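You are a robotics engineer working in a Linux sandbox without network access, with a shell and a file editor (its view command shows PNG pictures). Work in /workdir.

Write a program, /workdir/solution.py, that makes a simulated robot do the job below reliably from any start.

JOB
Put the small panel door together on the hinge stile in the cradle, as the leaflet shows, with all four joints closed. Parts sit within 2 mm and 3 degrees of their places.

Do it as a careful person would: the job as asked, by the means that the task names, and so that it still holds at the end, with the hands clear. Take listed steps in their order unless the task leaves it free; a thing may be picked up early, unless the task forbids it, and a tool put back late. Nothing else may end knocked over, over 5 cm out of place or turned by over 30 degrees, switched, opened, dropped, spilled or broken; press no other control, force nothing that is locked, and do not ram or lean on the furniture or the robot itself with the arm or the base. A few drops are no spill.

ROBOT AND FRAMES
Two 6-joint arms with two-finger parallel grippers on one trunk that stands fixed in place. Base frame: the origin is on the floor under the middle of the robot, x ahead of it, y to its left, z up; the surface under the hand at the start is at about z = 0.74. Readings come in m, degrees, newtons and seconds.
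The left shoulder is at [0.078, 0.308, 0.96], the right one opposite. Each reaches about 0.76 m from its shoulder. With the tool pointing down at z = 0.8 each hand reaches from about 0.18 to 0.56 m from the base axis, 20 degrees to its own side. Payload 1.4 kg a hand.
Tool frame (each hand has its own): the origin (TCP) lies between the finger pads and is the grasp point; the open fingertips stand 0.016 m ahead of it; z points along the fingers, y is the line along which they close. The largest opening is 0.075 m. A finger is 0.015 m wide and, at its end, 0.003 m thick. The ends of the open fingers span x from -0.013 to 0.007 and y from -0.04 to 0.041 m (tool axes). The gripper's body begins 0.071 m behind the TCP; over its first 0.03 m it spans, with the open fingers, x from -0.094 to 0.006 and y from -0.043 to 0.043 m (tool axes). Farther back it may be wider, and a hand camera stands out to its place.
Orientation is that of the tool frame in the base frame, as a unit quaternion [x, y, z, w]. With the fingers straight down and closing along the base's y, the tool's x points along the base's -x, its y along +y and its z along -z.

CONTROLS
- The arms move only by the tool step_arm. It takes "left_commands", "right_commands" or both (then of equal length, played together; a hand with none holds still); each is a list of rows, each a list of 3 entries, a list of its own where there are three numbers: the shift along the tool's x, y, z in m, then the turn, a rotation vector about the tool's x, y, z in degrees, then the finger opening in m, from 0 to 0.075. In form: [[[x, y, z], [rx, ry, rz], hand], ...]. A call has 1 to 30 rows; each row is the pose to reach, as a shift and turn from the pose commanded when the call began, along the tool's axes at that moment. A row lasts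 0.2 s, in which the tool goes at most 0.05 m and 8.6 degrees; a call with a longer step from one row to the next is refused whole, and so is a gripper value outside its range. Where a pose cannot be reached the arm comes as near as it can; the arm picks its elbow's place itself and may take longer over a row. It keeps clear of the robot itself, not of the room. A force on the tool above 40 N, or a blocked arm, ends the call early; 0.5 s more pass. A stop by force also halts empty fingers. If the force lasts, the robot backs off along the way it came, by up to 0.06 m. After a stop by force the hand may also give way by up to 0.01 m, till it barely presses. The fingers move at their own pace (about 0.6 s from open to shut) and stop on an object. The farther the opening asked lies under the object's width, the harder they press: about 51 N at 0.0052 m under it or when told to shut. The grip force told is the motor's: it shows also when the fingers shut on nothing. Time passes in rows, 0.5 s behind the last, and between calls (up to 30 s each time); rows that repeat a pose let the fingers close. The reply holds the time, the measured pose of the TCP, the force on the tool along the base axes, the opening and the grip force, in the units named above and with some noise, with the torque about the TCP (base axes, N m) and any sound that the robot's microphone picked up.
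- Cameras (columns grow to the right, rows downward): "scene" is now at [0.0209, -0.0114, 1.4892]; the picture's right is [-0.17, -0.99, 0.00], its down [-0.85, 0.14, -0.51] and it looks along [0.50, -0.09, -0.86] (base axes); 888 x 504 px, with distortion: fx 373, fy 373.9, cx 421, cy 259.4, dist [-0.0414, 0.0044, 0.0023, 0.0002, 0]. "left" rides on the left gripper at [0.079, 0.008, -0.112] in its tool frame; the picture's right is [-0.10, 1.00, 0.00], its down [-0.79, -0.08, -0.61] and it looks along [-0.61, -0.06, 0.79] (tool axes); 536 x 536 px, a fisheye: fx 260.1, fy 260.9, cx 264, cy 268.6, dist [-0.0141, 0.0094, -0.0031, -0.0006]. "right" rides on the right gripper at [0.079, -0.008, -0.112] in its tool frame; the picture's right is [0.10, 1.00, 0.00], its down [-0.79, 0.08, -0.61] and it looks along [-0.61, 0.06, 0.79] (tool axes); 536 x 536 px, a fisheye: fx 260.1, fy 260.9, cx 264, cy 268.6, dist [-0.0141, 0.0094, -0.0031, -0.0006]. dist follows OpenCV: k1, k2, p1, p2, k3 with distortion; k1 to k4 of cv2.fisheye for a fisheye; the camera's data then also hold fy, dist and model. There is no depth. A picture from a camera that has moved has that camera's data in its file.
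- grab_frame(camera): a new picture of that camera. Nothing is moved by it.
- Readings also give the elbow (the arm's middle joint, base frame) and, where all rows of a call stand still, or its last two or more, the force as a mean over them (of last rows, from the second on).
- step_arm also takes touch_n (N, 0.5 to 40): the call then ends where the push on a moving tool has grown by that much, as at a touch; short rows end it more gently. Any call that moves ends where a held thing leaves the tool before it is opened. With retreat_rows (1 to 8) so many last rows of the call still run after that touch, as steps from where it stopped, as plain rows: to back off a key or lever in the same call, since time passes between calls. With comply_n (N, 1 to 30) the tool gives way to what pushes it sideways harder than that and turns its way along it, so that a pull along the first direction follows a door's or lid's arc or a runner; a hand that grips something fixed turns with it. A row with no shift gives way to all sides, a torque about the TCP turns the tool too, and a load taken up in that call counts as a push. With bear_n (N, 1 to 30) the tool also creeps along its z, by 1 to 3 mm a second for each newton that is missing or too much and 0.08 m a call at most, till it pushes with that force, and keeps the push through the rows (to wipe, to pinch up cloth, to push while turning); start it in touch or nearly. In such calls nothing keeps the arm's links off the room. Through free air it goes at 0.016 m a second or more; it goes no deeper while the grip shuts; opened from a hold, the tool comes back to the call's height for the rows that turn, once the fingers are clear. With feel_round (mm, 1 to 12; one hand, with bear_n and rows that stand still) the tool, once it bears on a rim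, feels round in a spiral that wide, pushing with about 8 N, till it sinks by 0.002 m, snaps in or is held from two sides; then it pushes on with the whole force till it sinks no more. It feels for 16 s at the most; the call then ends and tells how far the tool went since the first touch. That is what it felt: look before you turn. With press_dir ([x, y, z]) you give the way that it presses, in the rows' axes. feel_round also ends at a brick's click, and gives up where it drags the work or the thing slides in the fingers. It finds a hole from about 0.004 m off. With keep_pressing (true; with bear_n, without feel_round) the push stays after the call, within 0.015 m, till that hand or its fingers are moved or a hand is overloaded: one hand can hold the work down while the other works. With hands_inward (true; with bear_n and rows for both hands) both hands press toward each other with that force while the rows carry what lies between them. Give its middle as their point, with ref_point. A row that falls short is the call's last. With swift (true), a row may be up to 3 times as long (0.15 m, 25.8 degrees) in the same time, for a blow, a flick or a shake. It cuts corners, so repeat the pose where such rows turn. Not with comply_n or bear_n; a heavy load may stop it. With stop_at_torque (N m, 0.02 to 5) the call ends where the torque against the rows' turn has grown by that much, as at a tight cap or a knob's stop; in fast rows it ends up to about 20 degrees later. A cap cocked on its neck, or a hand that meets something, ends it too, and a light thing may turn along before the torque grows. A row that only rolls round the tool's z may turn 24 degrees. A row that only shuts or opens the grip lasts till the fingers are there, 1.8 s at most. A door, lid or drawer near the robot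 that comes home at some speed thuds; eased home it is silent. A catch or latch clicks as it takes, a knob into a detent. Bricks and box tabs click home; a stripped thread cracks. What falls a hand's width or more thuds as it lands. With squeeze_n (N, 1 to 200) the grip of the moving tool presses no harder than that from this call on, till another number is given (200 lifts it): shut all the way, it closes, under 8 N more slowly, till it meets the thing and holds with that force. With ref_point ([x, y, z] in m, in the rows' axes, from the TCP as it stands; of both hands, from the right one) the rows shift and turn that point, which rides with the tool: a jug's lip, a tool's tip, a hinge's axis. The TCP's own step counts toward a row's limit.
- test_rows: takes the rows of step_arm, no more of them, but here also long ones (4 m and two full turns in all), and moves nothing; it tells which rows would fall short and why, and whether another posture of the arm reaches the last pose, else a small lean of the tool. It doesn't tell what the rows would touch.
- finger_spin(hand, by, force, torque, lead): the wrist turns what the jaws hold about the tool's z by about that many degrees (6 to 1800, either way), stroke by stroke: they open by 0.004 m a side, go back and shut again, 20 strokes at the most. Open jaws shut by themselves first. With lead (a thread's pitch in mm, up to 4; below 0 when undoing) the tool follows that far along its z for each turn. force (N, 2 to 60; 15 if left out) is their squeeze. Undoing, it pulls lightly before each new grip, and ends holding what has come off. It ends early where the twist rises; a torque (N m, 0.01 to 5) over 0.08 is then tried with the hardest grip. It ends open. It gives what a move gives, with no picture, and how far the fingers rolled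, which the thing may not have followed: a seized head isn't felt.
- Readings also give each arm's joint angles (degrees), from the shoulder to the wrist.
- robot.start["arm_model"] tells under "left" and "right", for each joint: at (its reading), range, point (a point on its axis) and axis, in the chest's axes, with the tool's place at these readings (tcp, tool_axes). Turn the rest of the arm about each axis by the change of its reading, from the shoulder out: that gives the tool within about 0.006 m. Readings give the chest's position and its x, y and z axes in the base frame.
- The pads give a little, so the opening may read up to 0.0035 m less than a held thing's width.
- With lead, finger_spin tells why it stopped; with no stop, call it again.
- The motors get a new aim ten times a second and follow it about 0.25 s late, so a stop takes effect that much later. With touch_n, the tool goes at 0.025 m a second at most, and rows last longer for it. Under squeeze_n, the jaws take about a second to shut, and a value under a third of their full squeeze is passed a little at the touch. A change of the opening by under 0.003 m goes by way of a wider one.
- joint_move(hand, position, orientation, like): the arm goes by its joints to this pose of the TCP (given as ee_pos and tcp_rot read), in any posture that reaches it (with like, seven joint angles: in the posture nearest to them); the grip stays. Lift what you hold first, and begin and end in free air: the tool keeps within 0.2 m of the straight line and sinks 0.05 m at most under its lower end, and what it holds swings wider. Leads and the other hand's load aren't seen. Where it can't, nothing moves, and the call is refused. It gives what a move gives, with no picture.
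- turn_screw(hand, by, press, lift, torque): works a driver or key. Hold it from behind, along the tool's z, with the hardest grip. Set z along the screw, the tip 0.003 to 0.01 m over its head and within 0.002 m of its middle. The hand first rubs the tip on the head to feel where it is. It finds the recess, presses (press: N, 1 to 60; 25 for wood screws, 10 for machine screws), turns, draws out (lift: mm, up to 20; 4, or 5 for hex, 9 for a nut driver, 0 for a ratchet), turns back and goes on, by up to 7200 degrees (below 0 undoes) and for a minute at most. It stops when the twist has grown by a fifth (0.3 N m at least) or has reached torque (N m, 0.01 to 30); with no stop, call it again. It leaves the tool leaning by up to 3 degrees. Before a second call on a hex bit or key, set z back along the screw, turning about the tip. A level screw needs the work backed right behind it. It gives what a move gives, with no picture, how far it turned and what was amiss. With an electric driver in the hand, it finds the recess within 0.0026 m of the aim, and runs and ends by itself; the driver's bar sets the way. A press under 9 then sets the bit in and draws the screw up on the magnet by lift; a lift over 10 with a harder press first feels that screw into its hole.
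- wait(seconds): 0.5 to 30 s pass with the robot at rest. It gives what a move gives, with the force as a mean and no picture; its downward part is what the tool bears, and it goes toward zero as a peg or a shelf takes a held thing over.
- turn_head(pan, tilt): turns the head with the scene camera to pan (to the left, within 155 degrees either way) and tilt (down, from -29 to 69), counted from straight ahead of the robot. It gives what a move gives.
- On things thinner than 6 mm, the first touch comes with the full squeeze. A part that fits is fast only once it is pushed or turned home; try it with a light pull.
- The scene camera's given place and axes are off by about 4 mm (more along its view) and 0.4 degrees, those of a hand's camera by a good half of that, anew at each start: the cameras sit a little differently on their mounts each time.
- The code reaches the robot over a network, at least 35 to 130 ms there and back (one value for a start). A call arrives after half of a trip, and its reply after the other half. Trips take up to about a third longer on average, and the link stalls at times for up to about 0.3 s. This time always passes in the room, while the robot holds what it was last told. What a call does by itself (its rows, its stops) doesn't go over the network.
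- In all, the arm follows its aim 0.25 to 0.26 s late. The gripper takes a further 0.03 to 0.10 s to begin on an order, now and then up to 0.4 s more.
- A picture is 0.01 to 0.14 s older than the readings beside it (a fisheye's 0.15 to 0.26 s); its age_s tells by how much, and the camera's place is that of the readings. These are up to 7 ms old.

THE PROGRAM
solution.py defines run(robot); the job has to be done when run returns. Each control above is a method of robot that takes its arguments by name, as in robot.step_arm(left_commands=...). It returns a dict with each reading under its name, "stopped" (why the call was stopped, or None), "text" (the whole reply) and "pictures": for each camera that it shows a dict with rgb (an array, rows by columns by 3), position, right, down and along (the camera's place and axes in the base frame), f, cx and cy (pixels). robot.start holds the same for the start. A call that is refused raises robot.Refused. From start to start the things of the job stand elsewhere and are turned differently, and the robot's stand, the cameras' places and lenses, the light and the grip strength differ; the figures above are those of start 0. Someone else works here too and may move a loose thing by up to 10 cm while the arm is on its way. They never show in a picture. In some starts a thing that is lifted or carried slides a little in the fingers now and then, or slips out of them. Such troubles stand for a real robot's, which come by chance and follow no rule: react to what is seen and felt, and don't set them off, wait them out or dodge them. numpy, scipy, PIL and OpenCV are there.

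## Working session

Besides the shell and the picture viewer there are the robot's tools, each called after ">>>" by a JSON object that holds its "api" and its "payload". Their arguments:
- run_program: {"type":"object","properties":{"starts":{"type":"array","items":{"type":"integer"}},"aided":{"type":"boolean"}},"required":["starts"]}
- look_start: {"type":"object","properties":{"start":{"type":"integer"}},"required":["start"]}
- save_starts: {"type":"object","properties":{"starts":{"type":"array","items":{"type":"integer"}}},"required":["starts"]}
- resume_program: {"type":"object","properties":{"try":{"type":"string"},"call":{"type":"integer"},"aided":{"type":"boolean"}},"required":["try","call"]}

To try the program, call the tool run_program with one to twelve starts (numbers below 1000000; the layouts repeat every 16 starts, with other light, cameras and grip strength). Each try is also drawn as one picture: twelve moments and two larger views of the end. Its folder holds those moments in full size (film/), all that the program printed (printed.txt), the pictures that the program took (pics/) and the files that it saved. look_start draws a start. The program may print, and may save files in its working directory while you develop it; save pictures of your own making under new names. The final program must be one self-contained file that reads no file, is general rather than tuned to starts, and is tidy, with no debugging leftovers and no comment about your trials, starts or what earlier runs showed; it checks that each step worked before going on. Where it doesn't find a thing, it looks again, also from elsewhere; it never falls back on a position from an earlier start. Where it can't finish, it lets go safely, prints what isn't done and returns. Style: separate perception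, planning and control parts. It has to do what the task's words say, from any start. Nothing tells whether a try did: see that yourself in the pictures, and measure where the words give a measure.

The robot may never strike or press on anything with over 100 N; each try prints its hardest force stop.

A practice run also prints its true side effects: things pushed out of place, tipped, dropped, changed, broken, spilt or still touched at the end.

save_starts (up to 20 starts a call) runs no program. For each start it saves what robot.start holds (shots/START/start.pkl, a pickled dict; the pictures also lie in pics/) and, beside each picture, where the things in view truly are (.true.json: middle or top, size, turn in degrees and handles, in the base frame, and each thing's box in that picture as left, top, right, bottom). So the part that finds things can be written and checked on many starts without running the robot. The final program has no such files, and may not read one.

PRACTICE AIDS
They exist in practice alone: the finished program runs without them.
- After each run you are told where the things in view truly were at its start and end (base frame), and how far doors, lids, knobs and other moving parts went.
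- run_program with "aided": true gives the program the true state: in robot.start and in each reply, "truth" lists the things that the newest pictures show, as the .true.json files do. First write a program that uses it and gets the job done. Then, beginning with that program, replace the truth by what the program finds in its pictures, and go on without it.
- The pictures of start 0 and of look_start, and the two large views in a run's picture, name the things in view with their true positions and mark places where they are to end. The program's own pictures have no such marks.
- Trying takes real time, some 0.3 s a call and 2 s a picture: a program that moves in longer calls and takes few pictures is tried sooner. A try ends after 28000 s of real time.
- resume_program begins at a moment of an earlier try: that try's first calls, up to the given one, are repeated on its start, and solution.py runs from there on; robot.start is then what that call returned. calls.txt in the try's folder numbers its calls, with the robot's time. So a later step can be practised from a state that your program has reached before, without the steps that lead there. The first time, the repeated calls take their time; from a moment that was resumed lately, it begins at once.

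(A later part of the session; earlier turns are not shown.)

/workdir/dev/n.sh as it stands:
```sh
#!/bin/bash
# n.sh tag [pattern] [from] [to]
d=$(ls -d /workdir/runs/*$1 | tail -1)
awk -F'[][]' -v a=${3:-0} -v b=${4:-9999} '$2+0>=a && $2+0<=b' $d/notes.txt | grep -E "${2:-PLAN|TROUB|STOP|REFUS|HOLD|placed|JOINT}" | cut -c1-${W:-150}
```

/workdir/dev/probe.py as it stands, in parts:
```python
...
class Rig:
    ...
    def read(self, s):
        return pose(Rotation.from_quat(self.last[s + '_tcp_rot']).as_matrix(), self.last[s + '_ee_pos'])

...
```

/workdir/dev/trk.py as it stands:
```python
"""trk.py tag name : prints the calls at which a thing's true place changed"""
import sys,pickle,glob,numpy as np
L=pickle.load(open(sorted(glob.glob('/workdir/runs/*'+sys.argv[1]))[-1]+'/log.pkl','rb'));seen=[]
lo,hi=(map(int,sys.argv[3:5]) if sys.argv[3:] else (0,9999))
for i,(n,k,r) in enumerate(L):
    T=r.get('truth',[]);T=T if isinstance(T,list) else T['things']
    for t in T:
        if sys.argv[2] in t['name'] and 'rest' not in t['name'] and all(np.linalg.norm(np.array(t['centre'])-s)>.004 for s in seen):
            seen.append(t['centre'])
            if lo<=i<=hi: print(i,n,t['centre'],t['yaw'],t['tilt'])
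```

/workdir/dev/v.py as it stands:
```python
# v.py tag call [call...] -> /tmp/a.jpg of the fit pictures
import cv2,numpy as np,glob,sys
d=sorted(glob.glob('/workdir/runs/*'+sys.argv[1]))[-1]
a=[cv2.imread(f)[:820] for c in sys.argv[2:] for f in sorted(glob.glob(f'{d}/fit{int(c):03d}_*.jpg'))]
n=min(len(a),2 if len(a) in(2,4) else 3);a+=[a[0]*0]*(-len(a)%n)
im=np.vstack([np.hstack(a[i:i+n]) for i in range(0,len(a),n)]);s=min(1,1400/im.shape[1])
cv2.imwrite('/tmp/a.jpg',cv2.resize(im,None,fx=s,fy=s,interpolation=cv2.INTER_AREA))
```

```bash
cd /workdir/dev; for t in 188 204 184 191 180 177; do echo == $t; W=150 ./n.sh 031_start$t 'TROUBLE|PLAN'; done
```

```text
== 188
[45] PLAN rail 2 -1.4 take r w45/73 at[0 3 7] tilt45; HAND [ 0.5 -0.1  1. ] to w19 at[-15   0 -48]; fit l x-0.1 z[10  0 -1] short 0
[59] TROUBLE the rail 2 is not where it was
[78] PLAN rail 2 -1.9 take r w45/73 at[ 0 -2  8] tilt52; HAND [ 0.5 -0.   1. ] to w45 at[  0   2 -47]; fit l x-0.1 z[ 0 10  0] short 0
[164] PLAN rail 1 -0.7 take l w45/73 at[  0 -11 -16] tilt1; fit l x0.1 z[ 0 10  0] short 0
[223] PLAN panel -2.2 take r w6/34 at[-2  0 17] tilt15; HAND [ 0.5 -0.   1. ] to w6 at[-55   0 -46]; fit l x0.0 z[10  0 -1] short 40
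[321] PLAN stile -1.7 take r w19/47 at[-69   0  15] tilt22; HAND [0.5 0.1 1.1] to w19 at[96  0 16]; fit l x0.0 z[10  0 -1] short 0
[350] TROUBLE the stile is not where it was
[369] TROUBLE the stile is not as it should be in the hand
== 204
[49] PLAN rail 2 -1.3 take r w45/73 at[0 2 8] tilt52; HAND [0.5 0.  1.1] to w19 at[-15   0 -49]; fit l x-0.1 z[10  0 -3] short 0
[55] TROUBLE the rail 2 is not where it was
[76] PLAN rail 2 -1.6 take r w45/73 at[0 2 8] tilt52; HAND [ 0.6 -0.1  1. ] to w19 at[-15   0 -49]; fit l x-0.1 z[10  0 -3] short 0
[85] TROUBLE the rail 2 is not where it was
[108] PLAN rail 2 -2.0 take r w45/63 at[ 0 10 54] tilt37; HAND [0.6 0.  1. ] to w19 at[ 0  0 -2]; fit l x-0.1 z[10  0 -3] short 0
[120] TROUBLE the rail 2 is not where it was
[142] PLAN rail 2 -2.4 take r w45/73 at[ 0 11 53] tilt30; HAND [0.5 0.1 0.9] to w19 at[ 0  0 -2]; fit l x-0.1 z[10  0 -3] short 0
[192] TROUBLE the groove of the rail 2 faces the wrong way
[257] PLAN rail 1 -0.4 take l w45/73 at[  0 -11   1] tilt7; fit l x-0.1 z[ 0 10 -1] short 0
[306] PLAN panel -2.3 take r w6/34 at[-4  0 16] tilt30; HAND [0.5 0.1 1.1] to w6 at[ 55   0 -46]; fit l x0.0 z[10  0 -1] short 40
[405] PLAN stile -1.6 take r w19/47 at[-1  0 15] tilt7; HAND [ 0.5 -0.1  1. ] to w19 at[96  0 16]; fit l x0.0 z[10  0 -1] short 0
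== 184
[58] PLAN rail 1 -0.7 take l w45/73 at[  0 -13  50] tilt23; fit l x-0.1 z[ 0  9 -4] short 0
[134] PLAN rail 2 -2.4 take l w45/73 at[0 9 6] tilt45; lay [0.6 0.1]
[161] PLAN rail 2 -0.8 take l w45/63 at[ 0 10  3] tilt22; fit l x0.1 z[ 0  9 -4] short 0
[216] PLAN rail 1 -2.1 take r w19/47 at[-15   0  48] tilt83; HAND [0.4 0.1 1. ] to w45 at[  0   2 -16]; fit l x-0.1 z[ 0 10  0] short 0
[303] PLAN panel -1.6 take l w6/34 at[-21   0  33] tilt44; HAND [0.3 0.  1. ] to w6 at[-38   0 -58]; fit r x0.0 z[-9  0 -5] short 0
[335] TROUBLE the panel is not where it was
[357] TROUBLE the panel is not where it was
[441] PLAN stile -1.3 take r w19/47 at[ 0  0 15] tilt0; lay [ 0.5 -0.3]
[468] PLAN stile -0.4 take r w19/47 at[28  0 12] tilt52; fit r x0.0 z[-8  0 -6] short 0
[486] TROUBLE the stile has slipped out of the right hand
[498] PLAN stile -8.1 take r w45/73 at[ 5 12  0] tilt37; lay [0.5 0. ]
[527] PLAN stile -1.5 take l w45/73 at[ 0 11  0] tilt0; HAND [ 0.4 -0.1  0.9] to w19 at[73  0 11]; fit r x0.0 z[-9  0 -5] short 0
== 191
[35] TROUBLE the rail 1 was lost from sight
[53] PLAN rail 2 -1.5 drag l by [-75.  45.  -0.] tilt 39 w0.055
[66] PLAN rail 2 -0.7 take l w45/73 at[ 0 13 19] tilt23; fit l x0.1 z[ 0  9 -4] short 0
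[111] PLAN rail 1 -1.8 take l w45/73 at[ 0 11 -6] tilt45; lay [0.4 0. ]
[137] PLAN rail 1 -0.5 take r w45/73 at[  0  11 -16] tilt0; fit r x-0.1 z[ 0 10  0] short 0
[210] PLAN panel -1.0 take r w6/34 at[-39   0  57] tilt68; fit r x-0.0 z[-9  0 -4] short 12
[288] PLAN stile -0.3 take r w19/47 at[-29   0  18] tilt60; fit r x-0.0 z[-9  0 -5] short 0
== 180
[43] PLAN rail 1 -4.3 drag l by [ -0. 135.  -0.] tilt 43 w0
[73] PLAN rail 1 -3.0 drag l by [-15. 195. -15.] tilt 39 w0.055
[93] PLAN rail 2 -2.7 take l w45/56 at[ 0 10  4] tilt30; lay [0.5 0.4]
[128] PLAN rail 1 -2.0 drag l by [-60. 120.  30.] tilt 39 w0.055
[144] PLAN rail 1 -1.5 drag l by [-30.  30.  15.] tilt 32 w0.055
[157] PLAN rail 1 -0.6 take l w45/73 at[  0 -13  -2] tilt15; fit l x0.1 z[ 0 10 -3] short 0
[211] PLAN rail 2 -0.5 take l w45/73 at[ 0 13 -3] tilt23; fit l x-0.1 z[ 0  9 -4] short 0
[265] PLAN panel -2.3 take l w6/34 at[-86   0  54] tilt90; fit l x0.0 z[10  0  0] short 40
[345] PLAN stile -1.6 take r w19/47 at[-51   0  18] tilt68; fit r x0.0 z[-9  0 -4] short 0
[411] TROUBLE the right arm cannot reach
== 177
[46] PLAN rail 2 -0.7 take l w45/73 at[  0  13 -28] tilt5; fit l x0.1 z[ 0  9 -4] short 0
[59] TROUBLE the left hand did not get hold of the rail 2
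[91] PLAN rail 2 -2.6 take l w45/56 at[  0  13 -14] tilt15; lay [0.5 0.5]
[132] PLAN rail 2 -0.5 take l w45/73 at[ 0 11 31] tilt0; fit l x0.1 z[ 0 10  0] short 0
[148] TROUBLE the rail 2 has slipped out of the left hand
[172] PLAN rail 2 -1.3 take r w45/56 at[  0 -14  30] tilt43; fit r x-0.1 z[ 0 10  1] short 0
[186] TROUBLE the rail 2 is not where it was
[202] PLAN rail 2 -2.9 drag r by [-60. 120.  15.] tilt 43 w0.055
[231] PLAN rail 2 -3.5 drag r by [-30.  75.  15.] tilt 43 w0.055
[246] PLAN rail 2 -3.1 drag l by [-15. 180.  -0.] tilt 43 w0.055
[260] PLAN rail 2 -2.4 drag l by [-0. 30. 15.] tilt 39 w0.055
[272] PLAN rail 2 -2.8 drag l by [ 45. 180. -30.] tilt 43 w0.055
[286] PLAN rail 2 -1.9 drag l by [-60. 105.  60.] tilt 39 w0.055
[300] PLAN rail 2 -1.6 drag l by [-60.  45.  30.] tilt 39 w0.055
[313] PLAN rail 2 -1.4 drag l by [ 0. 15. 15.] tilt 43 w0.055
[325] PLAN rail 2 -1.2 take l w45/73 at[  0 -13  12] tilt30; fit l x0.1 z[ 0  9 -5] short 0
[382] PLAN rail 1 -0.6 take l w45/73 at[ 0 13 -2] tilt15; fit l x-0.1 z[ 0 10 -3] short 0
[425] PLAN panel -1.4 take r w6/34 at[-70   0  47] tilt75; fit r x0.0 z[-10   0  -3] short 40
[515] PLAN stile -0.5 take r w19/47 at[-73   0  11] tilt60; fit r x0.0 z[-9  0 -5] short 0
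```

```bash
cd /workdir/dev; W=170 ./n.sh 031_start204 'look|confirms|TROUB|discover|groove|before' 30 125; python trk.py 031_start204 'rail' 0 200; python v.py 031_start204 46 55 73 85 105 120
```

```text
[31] look ['r'] ['[ 0.6 -3.5 -6.1 -1.  -0.2  0.8]'] ce:0.50/247 pt:0.58/28 pl:0.26/48 se:0.68/14 rt:0.44/131 r1:0.62/305 r2:0.34/16
[31]   confirms rail 1 0.62 305 1.0
[34] look ['r'] ['[ 7.8 -2.8 -0.9  0.2  0.2  0.2]'] ce:0.61/190 rt:0.76/28 r1:0.63/121
[34]   confirms rail 1 0.63 121 1.0
[34] groove rail 1 3.0 true 1.0
[37] look ['r'] ['[ 1.9 -1.2 -1.5 -0.1  0.3  0. ]'] ce:0.59/273 rt:0.75/37 r1:0.58/64 r2:0.53/101
[41] look ['l'] ['[-3.8 -0.3 -4.1 -0.2  0.5 -0.3]'] ce:0.58/277 pt:0.52/35 pl:0.37/28 se:0.56/24 r2:0.52/193
[41] discover rail 2 ([0.61, 0.43, 306.0, 1.04], array([680.9, -83.7, 773.9]), array([-0.7,  9.1,  4. ]))
[45] look ['r'] ['[ 0.   0.2 -1.5  0.1 -0.5 -0.1]'] ce:0.46/151 rt:0.55/23 r1:0.54/29 r2:0.31/193
[45]   confirms rail 2 0.31 193 1.0
[49] look ['l'] ['[ 0.6  1.1 -4.2 -0.5 -0.3 -0.4]'] ce:0.56/339 pt:0.55/21 pl:0.21/47 se:0.54/23 r2:0.34/103
[49]   confirms rail 2 0.34 103 1.0
[49] groove rail 2 0.0 true -1.0
[55] look ['r'] ['[-0.1  0.2  0.1 -0.2  0.7 -0.1]'] ce:0.58/627 rt:0.73/18 r2:0.22/60
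[55]   confirms rail 2 0.22 60 1.0
[55] TROUBLE the rail 2 is not where it was
[61] groove rail 1 4.1 true 1.0
[64] look ['r'] ['[-0.9 -0.1 -0.8  0.  -0.1 -0.2]'] ce:0.52/289 rt:0.75/16 r1:0.64/68 r2:0.43/108
[68] look ['l'] ['[-0.2  1.3 -0.5  0.2  0.3  0.1]'] ce:0.57/313 pt:0.55/43 pl:0.49/36 se:0.55/23 r2:0.58/116
[68] discover rail 2 ([0.54, 0.51, 251.0, 1.05], array([681.4, -83.1, 773.2]), array([-0.6,  9.1,  4. ]))
[72] look ['r'] ['[-0.9 -0.6 -1.1 -0.  -0.3 -0.1]'] ce:0.49/266 rt:0.61/31 r1:0.67/14 r2:0.35/147
[72]   confirms rail 2 0.35 147 1.0
[76] look ['l'] ['[-0.2 -1.  -1.3 -0.2 -0.1 -0.3]'] ce:0.50/338 pt:0.55/16 pl:0.21/50 se:0.57/23 r2:0.39/150
[76]   confirms rail 2 0.39 150 1.0
[76] groove rail 2 0.0 true -1.0
[83] look ['r'] ['[ 0.2 -0.1  0.2 -0.1  0.5 -0. ]'] ce:0.58/628 rt:0.74/17 r2:0.30/61
[83]   confirms rail 2 0.3 61 1.0
[85] look ['r'] ['[-0.2 -0.5  0.5 -0.   0.6  0. ]'] ce:0.43/612 rt:0.52/13 r2:0.13/38
[85]   confirms rail 2 0.13 38 1.0
[85] TROUBLE the rail 2 is not where it was
[92] groove rail 1 4.5 true 1.0
[95] look ['r'] ['[ 1.   0.9 -0.4  0.1  0.2 -0.1]'] ce:0.69/369 rt:0.79/40 r1:0.63/53 r2:0.42/134
[99] look ['l'] ['[-1.1  0.6  0.4  0.2  0.2 -0.1]'] ce:0.59/342 pt:0.64/23 pl:0.43/56 se:0.55/29 r2:0.53/83
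[99] discover rail 2 ([0.59, 0.47, 248.0, 1.06], array([681.2, -83.3, 773.4]), array([-0.7,  9.1,  4. ]))
[104] look ['r'] ['[ 0.4 -0.9 -1.3 -0.1  0.2 -0. ]'] ce:0.54/240 rt:0.75/32 r1:0.50/64 r2:0.34/204
[104]   confirms rail 2 0.34 204 1.0
[108] look ['l'] ['[-0.4 -2.4  5.9 -0.8 -0.9 -0.1]'] ce:0.56/453 pt:0.50/13 pl:0.24/44 se:0.51/23 r2:0.34/101
[108]   confirms rail 2 0.34 101 1.0
[108] groove rail 2 0.0 true -1.0
[114] look ['r'] ['[ 1.   0.1  0.7 -0.1  0.4 -0.1]'] ce:0.64/477 pl:0.61/7 se:0.76/7 rt:0.73/49 r1:0.72/1 r2:0.48/45
[114]   confirms rail 2 0.48 45 1.0
[117] look ['r'] ['[ 0.3  0.3  0.5 -0.1  0.4 -0. ]'] ce:0.64/544 rt:0.78/36 r2:0.37/63
[117]   confirms rail 2 0.37 63 1.0
[120] look ['r'] ['[ 0.4  0.4  0.1 -0.1  0.4  0. ]'] ce:0.59/640 rt:0.76/28 r2:0.24/64
[120]   confirms rail 2 0.24 64 1.0
[120] TROUBLE the rail 2 is not where it was
0 start [0.46, 0.025, 0.749] 152.0 90
0 start [0.67, -0.09, 0.774] 99.0 67
157 step_arm [0.674, -0.091, 0.773] 100.0 67
158 step_arm [0.672, -0.091, 0.807] 100.0 67
160 step_arm [0.51, 0.039, 0.928] 134.0 91
161 step_arm [0.506, 0.044, 0.931] 136.0 91
186 step_arm [0.598, 0.054, 0.915] 90.0 179
188 step_arm [0.595, 0.057, 0.905] 90.0 179
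```

View /tmp/a.jpg

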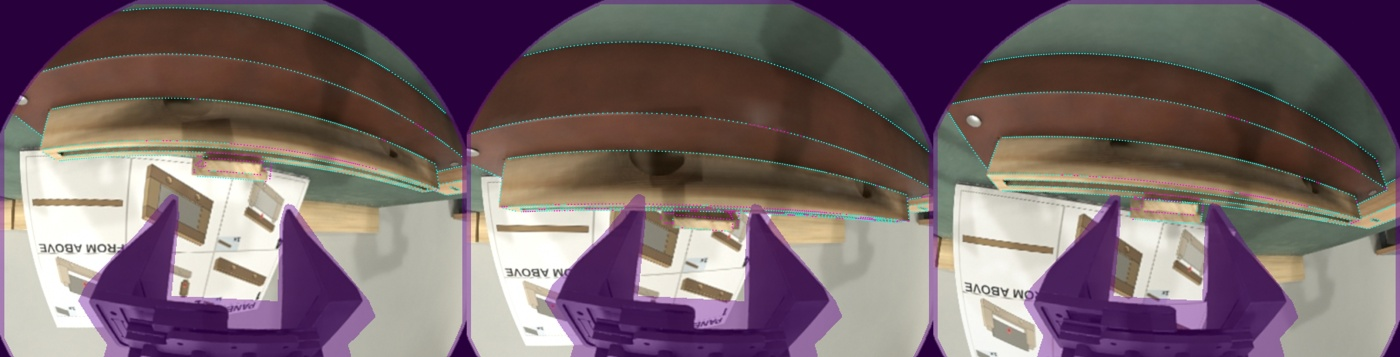

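```bash
cd /workdir/runs; python - <<'E'
import glob,re,pickle,numpy as np
for d in sorted(glob.glob('02[3-7]_*')+glob.glob('03[01]_*')):
    try: N=open(d+'/notes.txt').read().split('\n')
    except: continue
    L=None
    for i,l in enumerate(N):
        if 'TROUBLE' in l and 'is not where it was' in l and 'put' not in l:
            call=int(l[1:l.index(']')]);prev=[x for x in N[max(0,i-8):i] if 'confirms' in x]
            if L is None: L=pickle.load(open(d+'/log.pkl','rb'))
            name={'r':'door rail','p':'plywood panel','s':'plain stile'}[l.split('the ')[1][0]]
            def tr(lo,hi):
                o=[]
                for n,k,r in L[max(lo,0):hi]:
                    T=r.get('truth',[]);T=T if isinstance(T,list) else T['things']
                    o+=[np.array(t['centre']) for t in T if t['name']==name]
                return o
            a,b=tr(call-25,call-12),tr(call-1,call+8)
            mv=max([min([np.linalg.norm(x-y) for x in a],default=-1) for y in b],default=-1)
            print(d,call,[x.split('confirms')[1] for x in prev[-2:]],f'moved {mv*1e3:.0f}')
E
```

```text
023_start76 57 [' rail 2 0.28 68 1.0', ' rail 2 0.23 41 1.0'] moved 0
023_start76 88 [' rail 2 0.65 67 1.0', ' rail 2 0.19 40 1.0'] moved 0
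026_start100 202 [' rail 1 0.57 226 1.0', ' rail 2 0.01 134 0.12'] moved 52
026_start108 73 [' rail 2 0.39 58 1.0', ' rail 2 0.18 41 1.0'] moved 0
027_start122 164 [' rail 2 0.62 149 1.0', ' rail 2 0.0 94 0.37'] moved 17
030_start170 119 [' rail 2 0.67 148 1.0', ' rail 2 0.0 72 0.46'] moved 15
030_start170 291 [' panel 0.12 140 0.97', ' panel 0.09 176 0.96'] moved 9
030_start172 53 [' rail 2 0.64 69 1.0', ' rail 2 0.25 69 1.0'] moved 0
030_start174 214 [' panel 0.01 156 0.87'] moved 18
031_start177 186 [' rail 2 0.53 175 1.0', ' rail 2 0.03 184 0.85'] moved 8
031_start184 335 [' panel 0.41 215 1.0', ' panel 0.0 39 1.0'] moved 315
031_start184 357 [' panel 0.45 212 1.0', ' panel 0.06 28 1.0'] moved 145
031_start185 41 [' rail 1 0.54 153 1.0', ' rail 2 0.03 194 0.2'] moved 79
031_start186 111 [' rail 2 0.71 149 1.0', ' rail 2 0.0 84 0.53'] moved 13
031_start188 59 [' rail 2 0.47 62 1.0', ' rail 2 0.1 33 1.0'] moved 0
031_start188 350 [' stile 0.46 12 1.0', ' stile 0.22 21 1.0'] moved 3
031_start204 55 [' rail 2 0.34 103 1.0', ' rail 2 0.22 60 1.0'] moved 0
031_start204 85 [' rail 2 0.3 61 1.0', ' rail 2 0.13 38 1.0'] moved 0
031_start204 120 [' rail 2 0.37 63 1.0', ' rail 2 0.24 64 1.0'] moved 3
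```

```bash
cd /workdir/dev; W=190 ./n.sh 031_start188 '.' 336 385; echo; W=190 ./n.sh 031_start180 '.' 385 430; echo;  W=170 ./n.sh 031_start191 '.' 24 45
```

```text
[336]   settle [ 1.4 -5.3 -6.6 -6.8 -4.6  1.2] 12.4mm 1.86 bias [-0.2 -1.1  0.2  0.4 -2.3  0.4]
[341]   confirms stile 0.62 144 1.0
[341] look ['r', 'l'] ['[-0.4  0.2 -0.4 -0.2  0.1 -0.1]', '[-0.   0.4  0.8  0.  -0.1  0.1]'] ce:0.55/142 pt:0.73/72 rt:0.78/132 r2:0.21/104 r1:0.42/31 pl:0.67/56 se:0.62/144
[343]   confirms stile 0.39 129 1.0
[343] look ['r', 'l'] ['[ 0.7  1.   0.2 -0.3  0.2 -0.1]', '[-2.  -0.9  0.1  0.2 -0.3  0.1]'] ce:0.58/141 pt:0.72/72 rt:0.78/132 r2:0.20/105 r1:0.44/30 pl:0.66/55 se:0.39/129
[343] find_load [-4.1  1.  -8.1  0.6  3.6 -0.8] False 0.618387877578052 (np.float64(0.38515570038034747), np.int64(129))
[347] look ['l'] ['[-0.5  1.7 -0.4 -0.   0.1  0.3]'] ce:0.51/98 pt:0.73/73 r2:0.63/48 r1:0.42/30 pl:0.24/19 se:0.46/12
[347]   confirms stile 0.46 12 1.0
[350] look ['l'] ['[-0.2  1.5  0.2  0.   0.1  0.2]'] ce:0.59/88 pt:0.73/75 r2:0.63/55 r1:0.43/30 pl:0.29/22 se:0.22/21
[350]   confirms stile 0.22 21 1.0
[350] TROUBLE the stile is not where it was
[358]   confirms stile 0.65 155 1.0
[358] look ['r', 'l'] ['[-0.9  0.7 -0.4 -0.2 -0.   0. ]', '[ 0.1  0.4  1.7  0.  -0.2  0.1]'] ce:0.52/135 pt:0.67/6 rt:0.76/71 r2:0.33/91 r1:0.26/16 pl:0.77/66 se:0.65/155
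[360] stock panel rest:1.00 rail rest:1.00 rail 2:1.00 rail 1:1.00 panel:1.00
[360] HOLDING stile True
[362]   settle [ -0.1  -5.6  -0.8 -10.7  -5.7   0.5] 9.0mm 1.77 bias [0. 0. 0. 0. 0. 0.]
[367]   confirms stile 0.6 210 0.5
[367] look ['r', 'l'] ['[-0.9  0.6 -0.2 -0.2 -0.   0. ]', '[-0.1  0.2 -2.3 -0.   0.4  0.2]'] ce:0.40/61 rt:0.74/58 r2:0.57/81 r1:0.37/32 pl:0.41/57 se:0.60/210
[368]   confirms stile 0.47 87 0.5
[368] look ['r'] ['[-0.5  0.2 -0.4 -0.1  0.   0. ]'] ce:0.41/61 rt:0.73/58 r2:0.41/46 pl:0.76/21 se:0.47/87
[369]   confirms stile 0.47 87 0.54
[369] look ['r'] ['[-0.5  0.2 -0.4 -0.1  0.   0. ]'] ce:0.41/61 rt:0.74/58 r2:0.37/50 pl:0.75/21 se:0.47/87
[369] TROUBLE the stile is not as it should be in the hand
[377]   confirms stile 0.57 214 0.49
[377] look ['r', 'l'] ['[-0.5  0.7 -0.3 -0.2 -0.  -0. ]', '[-0.3 -0.3 -1.   0.1  0.2  0.1]'] ce:0.50/104 pt:0.78/95 rt:0.71/45 r2:0.58/81 r1:0.31/46 pl:0.42/59 se:0.57/214
[379]   confirms stile 0.58 214 0.49
[379] look ['r', 'l'] ['[-0.5  0.8 -0.3 -0.2 -0.  -0. ]', '[-0.3 -0.2 -0.7  0.   0.2  0.1]'] ce:0.49/103 pt:0.79/95 rt:0.70/44 r2:0.59/81 r1:0.31/46 pl:0.41/59 se:0.58/214
[379] find_load [ 7.6 -5.9 -1.8 -7.8 -0.2  4.9] True 0.574089181785822 (np.float64(0.5845708107064402), np.int64(214))
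[381] stock panel rest:1.00 rail rest:1.00 rail 2:1.00 rail 1:1.00 panel:1.00
[381] HOLDING stile True
[383]   settle [-0.5 -6.3 -4.5 -2.8 -2.2 -0.3] 10.1mm 1.40 bias [0. 0. 0. 0. 0. 0.]

[386]   confirms stile 0.38 219 0.99
[386] look ['r', 'l'] ['[ 1.4 -2.   1.5  0.  -0.2 -0.3]', '[-0.1  0.3 -0.1  0.2  0.  -0.1]'] ce:0.67/142 pt:0.75/114 rt:0.83/38 r1:0.60/107 r2:0.47/84 pl:0.42/67 se:0.38/219
[386]     feet [-6.1  0.8 24.5 -6.1 -0.3 29.5] tilt [-0.2  1.2 -0.3] F [-0.8  0.7 -2. ] est-true [-6.6  1.2  0.5] tilt 179
[386]   station [17. 25.]
[389]   confirms stile 0.49 188 1.0
[389] look ['r', 'l'] ['[-0.  -1.7 -0.6 -0.   0.1 -0.2]', '[ 0.1  0.3  0.   0.2  0.1 -0.1]'] ce:0.65/143 pt:0.76/114 rt:0.81/37 r1:0.55/139 r2:0.50/71 pl:0.42/67 se:0.49/188
[389]     feet [ 4.4 -2.  26.1  4.3  1.9 30.7] tilt [-0.4  1.1  0.9] F [ 0.6 -0.6 -1.4] est-true [-0.1  1.8 -0.1] tilt 179
[390]   jiggled 0 [ 1.5  0.4 18.9  1.4  0.4 26. ]
[393]   confirms stile 0.53 194 1.0
[393] look ['r', 'l'] ['[ 0.8 -1.8 -0.2 -0.  -0.1 -0.3]', '[ 0.   0.1  0.2  0.2  0.1 -0.1]'] ce:0.67/142 pt:0.76/114 rt:0.74/35 r1:0.55/115 r2:0.55/57 pl:0.47/63 se:0.53/194
[393]     feet [-0.2  1.4 14.7 -0.3  1.5 21.7] tilt [0.3 1.7 0. ] F [-0.1 -0.5 -0.8] est-true [0.1 1.5 0.7] tilt 178
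[393]   station [17. 17.]
[396]   confirms stile 0.55 193 1.0
[396] look ['r', 'l'] ['[ 0.5 -1.5 -0.1 -0.1 -0.  -0.3]', '[ 0.  -0.1  0.4  0.3  0.1 -0.1]'] ce:0.64/147 pt:0.76/114 rt:0.79/33 r1:0.50/120 r2:0.55/49 pl:0.38/61 se:0.55/193
[396]     feet [ 0.4  0.7 17.7  0.4  0.1 18. ] tilt [ 0.1  0.1 -0.1] F [-0.2  0.2 -1.1] est-true [-0.6  1.5  0.3] tilt 180
[396]   station [9. 9.]
[399]   confirms stile 0.6 194 1.0
[399] look ['r', 'l'] ['[ 0.2 -0.8  0.  -0.1 -0.1 -0.2]', '[ 0.  -0.3  0.3  0.3  0.1 -0.1]'] ce:0.59/173 pt:0.76/114 rt:0.76/27 r1:0.57/102 r2:0.60/45 pl:0.79/3 se:0.60/194
[399]     feet [-0.4  2.3 11.5 -0.4  1.8 12.1] tilt [-0.3  0.2 -0.1] F [ 1.4  0.1 -0.4] est-true [-0.5  1.9  0.3] tilt 179
[400]   jiggled 0 [-0.2  0.3 -0.2 -0.3  0.4  2.1]
[403]   confirms stile 0.57 191 1.0
[403] look ['r', 'l'] ['[ 0.3 -0.3  0.2 -0.1 -0.3 -0.1]', '[ 0.5  0.5  0.4  0.2  0.1 -0.1]'] ce:0.60/167 pt:0.77/114 rt:0.79/29 r1:0.56/102 r2:0.55/40 pl:0.63/3 se:0.57/191
[403]     feet [-0.7  1.1 11.1 -0.7  2.  10.6] tilt [-0.9 -0.1  0.2] F [ 1.3  0.1 -0.8] est-true [-0.6  2.2  1.3] tilt 179
[403]   station [0. 0.]
[406]   confirms stile 0.56 192 1.0
[406] look ['r', 'l'] ['[ 0.8 -0.3 -0.2 -0.1 -0.4 -0.3]', '[ 0.9  0.5  0.4  0.2  0.2 -0.2]'] ce:0.58/174 pt:0.76/114 rt:0.80/25 r1:0.52/93 r2:0.63/49 se:0.56/192
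[406]     feet [0.3 0.3 2.2 0.3 0.8 3.4] tilt [-0.4  0.3  0.1] F [-2.5  1.2 -2.5] est-true [-0.8  2.5  0.3] tilt 180
[407]   jiggled 0 [ 0.1 -0.8  0.5  0.1  0.   1.3]
[410]   confirms stile 0.56 191 1.0
[410] look ['r', 'l'] ['[ 0.4 -0.  -0.3 -0.2 -0.1 -0.1]', '[ 0.5  0.3  0.2  0.2  0.1 -0.1]'] ce:0.59/174 pt:0.76/114 rt:0.81/22 r1:0.58/86 r2:0.65/42 se:0.56/191
[410]     feet [0.3 1.7 1.8 0.3 0.7 2.4] tilt [-0.1  0.1 -0.3] F [ 1.1  0.1 -1.5] est-true [-0.8  2.2 -0.4] tilt 180
[411] TROUBLE the right arm cannot reach
[418] stock panel rest:1.00 rail rest:1.00 rail 1:1.00 rail 2:1.00 panel:1.00 stile:1.00
[421] look ['l'] ['[-0.3  0.5 -0.   0.2  0.1 -0.1]'] ce:0.51/171 pt:0.75/113 rt:0.80/50 r1:0.36/42 r2:0.59/43 se:0.48/141
[421] JOINTS [0.7 0.7] (np.float64(0.48321375274226075), np.int64(141)) est-true [-0.6  0.3  1.2] tilt 180
[421]   confirms stile 0.48 141 1.0

[26] look ['l'] ['[ 1.8  0.2 -1.   0.7  0.5 -0.2]'] ce:0.63/340 pt:0.76/54 pl:0.42/65 se:0.08/8 rt:0.84/65 r1:0.79/60 r2:0.67/37
[29] look ['l'] ['[ 0.4 -1.4 -0.3 -0.1 -0.4  0.2]'] ce:0.55/264 pt:0.75/20 pl:0.41/24 se:0.55/4 r1:0.02/219
[29]   confirms rail 1 0.02 219 0.14
[32] look ['l'] ['[0.5 1.  0.4 0.1 0.  0.1]'] ce:0.65/323 pt:0.72/44 pl:0.48/57 se:0.62/8 rt:0.86/102 r1:0.00/109 r2:0.77/32
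[35] look ['l'] ['[ 0.3  0.5  0.6 -0.   0.1  0.1]'] ce:0.69/247 pt:0.80/43 pl:0.45/63 se:0.64/6 rt:0.82/108 r1:0.00/102 r2:0.74/40
[35] discover rail 1 None
[35] TROUBLE the rail 1 was lost from sight
[41] stock panel rest:0.99 panel:1.00 stile:1.00 rail rest:1.00 rail 2:1.00
[41] discover rail 1 ([1.0, 0.71, 46.0, 1.79], array([358.3, 148.6, 749.5]), array([ 0., 10., -0.]))
[44] look ['l'] ['[-0.  -0.9 -1.  -0.5  0.1 -0.1]'] rt:0.85/113 r2:0.69/81
[44]   confirms rail 2 0.69 81 1.0
```

```bash
cd /workdir/dev; python v.py 031_start188 358 367 377; grep -n "def agreement" -A22 p*.py; W=150 ./n.sh 031_start188 'confirms|PLAN|placed|HOLD' 381 420
```

```text
p6_survey.py:193:def agreement(view, body, bodies):
p6_survey.py-194-    """The share of a body's visible skin that has its colour in the view; 1 where too little of it is visible."""
p6_survey.py-195-    shape = body.shape
p6_survey.py-196-    points = apply(body.T, shape.skin + 0.3 * MM * shape.skin_normal)
p6_survey.py-197-    facing = (directions(view.T[:3, 3] - points) * (shape.skin_normal @ body.T[:3, :3].T)).sum(1)
p6_survey.py-198-    pixels = view.project(points)
p6_survey.py-199-    seen = (facing > 0.25) & (sample(view.free, pixels) > 0.99) & view.unhidden(points, bodies)
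p6_survey.py-200-    if seen.sum() < 8:
p6_survey.py-201-        return 1.0
p6_survey.py-202-    colours = sample(view.maps, pixels[seen])
p6_survey.py-203-    colours[:, WHITE] = 1 - sample(view.table, pixels[seen])
p6_survey.py-204-    colours += sample(view.blank, pixels[seen])[:, None]
p6_survey.py-205-    return float(np.minimum(2 * colours[np.arange(seen.sum()), shape.skin_material[seen]], 1).mean())
p6_survey.py-206-
p6_survey.py-207-
p6_survey.py-208-def groove_evidence(view, part, bodies):
p6_survey.py-209-    """How much a view speaks for the groove being in the face assumed rather than in the opposite one."""
p6_survey.py-210-    total, across, eye = 0.0, np.linspace(-7, 7, 15) * MM, apply(inv(part.groove_frame), view.T[:3, 3])
p6_survey.py-211-    along = np.linspace(-1, 1, 16) * min(0.84 * part.shape.blocks[0].max(), 0.09)
p6_survey.py-212-    for s in (1, -1):
p6_survey.py-213-        points = apply(part.groove_frame, [[(s * 22.6 * MM, y, z) for y in across] for z in along])
p6_survey.py-214-        pixels = view.project(points)
p6_survey.py-215-        seen = (view.unhidden(points.reshape(-1, 3), bodies).reshape(points.shape[:2]) & (sample(view.free, pixels) > 0.99)).all(1)
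[381] HOLDING stile True
[388]   confirms stile 0.66 182 1.0
[390]   confirms stile 0.7 180 1.0
[394]   confirms stile 0.56 26 1.0
[396]   confirms stile 0.62 21 1.0
[398]   confirms stile 0.61 25 1.0
[400]   confirms stile 0.68 40 1.0
[404]   confirms stile 0.69 60 1.0
[412]   confirms stile 0.53 194 1.0
[416]   confirms stile 0.59 181 1.0
[420]   confirms stile 0.59 181 1.0
```

View /tmp/a.jpg

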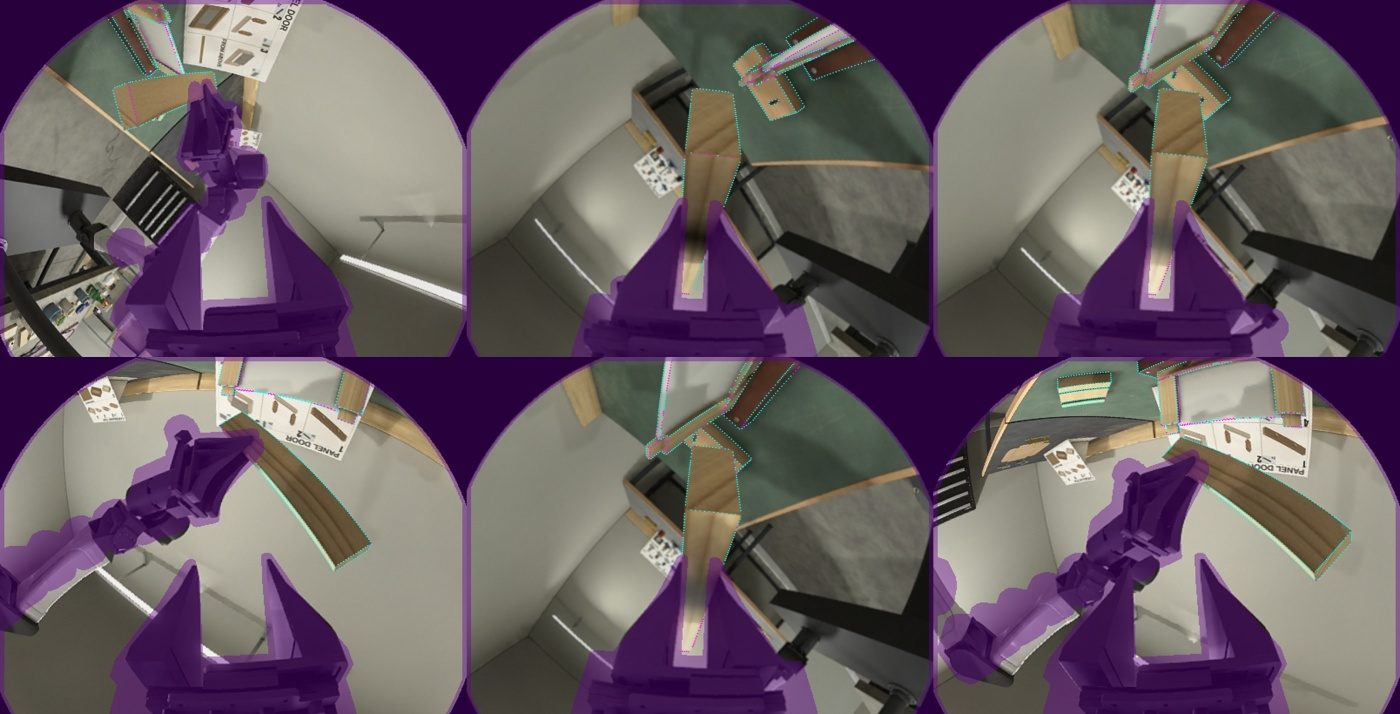

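```bash
cd /workdir/dev; cat dv.py; sed -n 250,270p p7z_steps.py; cat slidetest.py; for r in ../runs/02[3-7]_start* ../runs/03*_start*; do s=${r##*start}; if [ $((s%16)) = 10 ] || [ $((s%16)) = 14 ]; then echo == $r $((s%16)); grep -E 'PLAN rail' $r/notes.txt | cut -c1-130; fi; done
```

```text
import glob,os,pickle,sys,json,time
_d=os.path.dirname(os.path.abspath(__file__))
for _f in sorted(glob.glob(_d+'/p[0-9]*_*.py')): exec(compile(open(_f).read(),_f,'exec'))
from mont import mont
np.set_printoptions(precision=2,suppress=True,linewidth=170)
exec(open(_d+'/d_show.py').read())
def frames(run,cam=None):
    L=pickle.load(open(glob.glob(f'{_d}/../runs/{run}*/log.pkl')[0],'rb'));last=None;out=[]
    for n,kw,r in L:
        if 'left_ee_pos' in r: last=r
        for c,p in r.get('pictures',{}).items():
            if cam in (None,c): out.append((c,p,last,kw))
    return out
def mkview(c,p,last):
    v=View(p);v.side=None if c=='scene' else c
    if v.side:
        v.q=joints(c,v.read@inv(camera_mount(c)))
        v.cover([v.image_of(apply(inv(camera_mount(c)),wire(h))) for h in hand_outline(last[c+'_grip_width'])],3)
    return v
def armcov(v,deg=2.):
    J=jacobian(v.side,v.q,v.T[:3,3]);return J@np.diag((np.array([.5,.5,.5,1,1,1])*deg*DEG)**2)@J.T+spread(2,.3)
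def localize(v,bodies,cov,others=()):
    T0=v.T.copy();best=None
    for T in search(v,cov,[v],bodies,others):
        v.T=T;f=Fit([v],bodies,others).loosen(v,cov,T0).solve();s=f.support()
        if best is None or s[0]*s[1]>best[0]: best=(s[0]*s[1],v.T,s,f)
    v.T=best[1];return best[2]
def dims(fits,shape,fixed,names=None):
    """joint solve of plane offsets of a shape"""
    planes=sorted({(k,round(p[k]*1000,2)) for p,q,n1,n2,c in shape.lines for k in range(3) if p[k]==q[k]})
    P=len(planes);H=np.eye(P)*1e4;g=np.zeros(P)
    for f in fits:
        n=6*len(f.nodes);A=np.zeros((n+P,n+P));b=np.zeros(n+P);A[:n,:n]=np.linalg.inv(f.cov)-f.seen
        for e in f.edges:
            pts,gap,w=e.residuals(1.2);sl=e.gradient(pts);J=np.zeros((len(pts),n+P))
            for node,sg in ((e.body,1),(e.view,-1)):
                if node in f.nodes: J[:,f._columns(node)]=sg*np.hstack([sl,np.cross(pts-node.T[:3,3],sl)])
            if e.body.shape is shape:
                loc=sl@e.body.T[:3,:3]
                for j,(k,c) in enumerate(planes):
                    m=(np.abs(e.local[:,k]*1000-c)<1e-3)&(shape.along[e.index,k]==0);J[m,n+j]=loc[m,k]
            A+=(J.T*w)@J/.36;b+=(J.T*w)@gap/.36
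        K=A[n:,:n]@np.linalg.inv(A[:n,:n]);H+=A[n:,n:]-K@A[:n,n:];g+=b[n:]-K@b[:n]
    for j,p in enumerate(planes):
        if p in fixed: H[j,j]+=1e12
    C=np.linalg.inv(H);d=C@g
    print('  '.join(f"{'xyz'[k]}{c:g}:{c+x*1e3:.2f}({s*1e3:.2f})" for (k,c),x,s in zip(planes,d,np.sqrt(np.diag(C)))))
def Y(yaw,p): return pose(rot(UP*yaw*DEG),p)
def truth(i):
    T={}
    for c in ['scene','left','right']:
        for t in json.load(open(f'{_d}/../shots/{i}/pics/000_{c}.true.json'))['things']: T[(t['name'],tuple(t['centre']))]=t
    B={};rails=[]
    for t in T.values():
        n,c=t['name'],np.array(t['centre'])
        if n=='hinge stile': B['cradle']=Body('cradle',CRADLE,Y(t['yaw'],[*c[:2],.797]))
        elif n=='door rail': rails.append(t)
        else:
            k,sh={'plywood panel':('panel',PANEL),'plain stile':('stile',STILE),'rail rest':('rail rest',RAIL_REST),'panel rest':('panel rest',PANEL_REST)}[n];B[k]=Body(k,sh,Y(t['yaw'],c))
    if 'cradle' not in B: B['cradle']=Body('cradle',CRADLE,Y(-90,{3:[.55,-.01,.797],9:[.55,.04,.797]}[i]))
    return B,rails

def rundir(tag):
    return sorted(glob.glob(f'{_d}/../runs/*{tag}'))[-1]
def getlog(tag): return pickle.load(open(rundir(tag)+'/log.pkl','rb'))

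class _Dummy:
    Refused=type('Refused',(Exception,),{})
def state(tag,label):
    return restore(_Dummy(),tag,label)

    def _onward(self, places):
        """For each of a stack of resting poses, the merit of taking the part from there straight to its place."""
        best = np.full(len(places), -np.inf)
        for side, (merit, _) in self.fits.items():
            chosen = self.grips.shortlist(np.where(self.grips.shallow, merit, -np.inf), 3)
            best = np.maximum(best, (self._ease(side, places, chosen)[0] + merit[chosen]).max(1, initial=-np.inf))
        return best

    def _resting_places(self):
        """Poses at which the part can be left: on the bench, or in its slot in the panel rest."""
        shape, places = self.part.shape, []
        if shape is not PANEL:
            count = 2500
            stances = [stance(shape, roll, 90) for roll in (0, 180)] + ([stance(shape)] if shape is STILE else [stance(shape, roll, 90) for roll in (90, 270)])
            spots = RANDOM.uniform([0.28, -0.5, 0], [0.64, 0.55, 0], (count, 3))
            poses = spun(np.array(stances)[RANDOM.integers(len(stances), size=count)], RANDOM.uniform(0, 2 * np.pi, count), spots)
            inside = self.bench.inside(place(poses, shape.corners[0])).min(1)
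            places += list(poses[np.minimum(self.room(poses), inside) > 0.025][:300])
        for rest in self.bodies:
            if rest.shape is PANEL_REST and shape is not RAIL:
from plantest import *
def sim(i,n,T=None,seated=(),steps=6):
    bench,B,C=layout(i);F=[Seat.in_door(RAIL,C,e) for e in (-1,1)]
    for m,e in seated: B[m].T=F[e].home
    F=[f for e,f in enumerate(F) if e not in [x[1] for x in seated]] if n[0]=='r' else [Seat.in_door(B[n].shape,C)]
    if n=='stile': B['panel'].T=Seat.in_door(PANEL,C).home
    if T is not None: B[n].T=T
    print('==',i,n,B[n].T[:2,3])
    for k in range(steps):
        t=time.time();p=Planner(cal,bench,[b for b in B.values() if b is not B[n]],B[n],F).plan();print('   ',say(p,B[n],C),round(time.time()-t),'s',flush=True)
        if not p.steps: break
        s=p.steps[-1]
        if s[0]=='drag': B[n].T=blend(B[n].T,s[2][-1]@inv(s[2][0])@B[n].T,.92)
        elif len(s[2].goals)==1: B[n].T=s[3]
        else: break
def flat(sh,x,y,yaw): return spun(stance(sh,0,90)[None],np.array([yaw*DEG]),[x,y,0])[0]
if __name__=='__main__':
    for i in (0,4,7):
        B=layout(i)[1];sim(i,max(('rail 1','rail 2'),key=lambda n:B[n].T[0,3]))
    sim(1,'rail 2',flat(RAIL,.626,.032,-5),[('rail 1',1)])
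    both=[('rail 1',1),('rail 2',0)]
    sim(13,'panel',flat(PANEL,.39,-.05,20),both);sim(3,'panel',flat(PANEL,.42,-.1,70),both)
== ../runs/023_start78 14
[34] PLAN rail 1 -0.4 take l w45/73 at[ 0 11 16] tilt0; fit l x0.1 z[ 0 10  0] short 0
[76] PLAN rail 2 -0.9 take l w19/47 at[1 0 0] tilt1; lay [ 0.4 -0. ]
[103] PLAN rail 2 -0.1 take r w19/47 at[ 0  0 33] tilt15; fit r x-0.1 z[-10   0  -3] short 0
== ../runs/026_start106 10
[45] PLAN rail 2 -1.3 drag l by [-15.  15.  15.] tilt 39 w0.055
[66] PLAN rail 2 -1.3 drag l by [-15.   0.  15.] tilt 43 w0.055
[82] PLAN rail 2 -1.3 drag l by [-0.  0. 15.] tilt 43 w0.055
[95] PLAN rail 2 -1.5 drag l by [ 0.  0. 15.] tilt 39 w0.055
[108] PLAN rail 2 -0.6 take l w19/47 at[-14   0  11] tilt37; fit l x-0.1 z[ 8  0 -6] short 0
[341] PLAN rail 1 -0.6 take r w45/73 at[  0 -13  -3] tilt23; fit r x0.1 z[ 0  9 -4] short 0
== ../runs/026_start110 14
[34] PLAN rail 1 -0.4 take l w45/73 at[ 0 11 16] tilt0; fit l x0.1 z[ 0 10  0] short 0
[89] PLAN rail 2 -1.3 take l w19/47 at[1 0 0] tilt1; lay [0.4 0.1]
[116] PLAN rail 2 -0.3 take r w19/47 at[  1   0 -48] tilt7; fit r x-0.1 z[-10   0  -1] short 0
== ../runs/027_start122 10
[43] PLAN rail 2 -1.3 drag l by [-15.  15.  15.] tilt 43 w0.055
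[59] PLAN rail 2 -1.3 drag l by [-15.  15.  15.] tilt 32 w0.055
[75] PLAN rail 2 -1.3 drag l by [-15.  15.  15.] tilt 32 w0.055
[88] PLAN rail 2 -1.3 drag l by [ 0. -0. 15.] tilt 43 w0.055
[101] PLAN rail 2 -1.3 drag l by [ 0. -0. 15.] tilt 43 w0.055
[114] PLAN rail 2 -1.3 drag l by [-0. 15. 15.] tilt 39 w0.055
[127] PLAN rail 2 -1.4 drag l by [-15.  15.  15.] tilt 32 w0.055
[140] PLAN rail 2 -1.3 drag l by [ 0. 15. 15.] tilt 43 w0.055
[153] PLAN rail 2 -1.4 drag l by [-15.  15.   0.] tilt 43 w0.055
[176] PLAN rail 2 -1.4 drag l by [-0. 15. 15.] tilt 32 w0.055
[195] PLAN rail 2 -1.4 drag l by [-30.  15.   0.] tilt 32 w0.055
[208] PLAN rail 2 -0.8 take l w45/73 at[  0  13 -18] tilt15; fit l x-0.1 z[ 0 10 -3] short 0
[261] PLAN rail 1 -0.5 take r w45/73 at[  0 -13  -3] tilt22; fit r x0.1 z[ 0  9 -4] short 0
== ../runs/027_start126 14
[49] PLAN rail 1 -0.5 take l w45/73 at[ 0 13  3] tilt23; fit l x0.1 z[ 0  9 -4] short 0
[100] PLAN rail 2 -0.9 take l w19/47 at[0 0 2] tilt15; lay [ 0.4 -0.1]
[130] PLAN rail 2 -0.1 take r w19/47 at[ 0  0 33] tilt15; fit r x-0.1 z[-10   0  -3] short 0
== ../runs/030_start170 10
[45] PLAN rail 2 -1.3 drag l by [-15. -15.  15.] tilt 43 w0.055
[66] PLAN rail 2 -1.3 drag l by [  0. -15.  15.] tilt 43 w0.055
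[82] PLAN rail 2 -1.5 drag l by [-30.  15.  -0.] tilt 43 w0.055
[95] PLAN rail 2 -1.4 drag l by [ 0. 15. 15.] tilt 43 w0.055
[108] PLAN rail 2 -1.4 drag l by [-30. -15.   0.] tilt 39 w0.055
[131] PLAN rail 2 -1.3 take l w45/73 at[ 0 12 11] tilt37; fit l x-0.1 z[ 0  8 -6] short 0
[205] PLAN rail 1 -0.5 take r w45/73 at[  0 -13  -3] tilt22; fit r x0.1 z[ 0  9 -4] short 0
== ../runs/030_start174 14
[35] PLAN rail 1 -0.5 take l w45/73 at[ 0 13  3] tilt23; fit l x0.1 z[ 0  9 -4] short 0
[80] PLAN rail 2 -0.9 take l w19/47 at[ 0  0 -2] tilt15; lay [ 0.4 -0. ]
[106] PLAN rail 2 -0.1 take r w19/47 at[  0   0 -33] tilt15; fit r x-0.1 z[-10   0  -3] short 0
== ../runs/031_start186 10
[43] PLAN rail 2 -1.3 drag l by [-15.   0.  15.] tilt 43 w0.055
[59] PLAN rail 2 -1.3 drag l by [-15.  15.  15.] tilt 43 w0.055
[74] PLAN rail 2 -1.4 drag l by [  0. -15.  15.] tilt 43 w0.055
[87] PLAN rail 2 -1.3 drag l by [-0. 15. 15.] tilt 32 w0.055
[100] PLAN rail 2 -1.5 drag l by [-30. -15.   0.] tilt 39 w0.055
[123] PLAN rail 2 -1.5 drag l by [-0. 30. 15.] tilt 39 w0.055
[142] PLAN rail 2 -1.6 drag l by [-30.  15.  -0.] tilt 32 w0.055
[155] PLAN rail 2 -0.7 take l w45/73 at[  0  13 -19] tilt22; fit l x-0.1 z[ 0  9 -4] short 0
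[200] PLAN rail 1 -0.6 take r w45/73 at[  0 -13  -3] tilt22; fit r x0.1 z[ 0  9 -4] short 0
```

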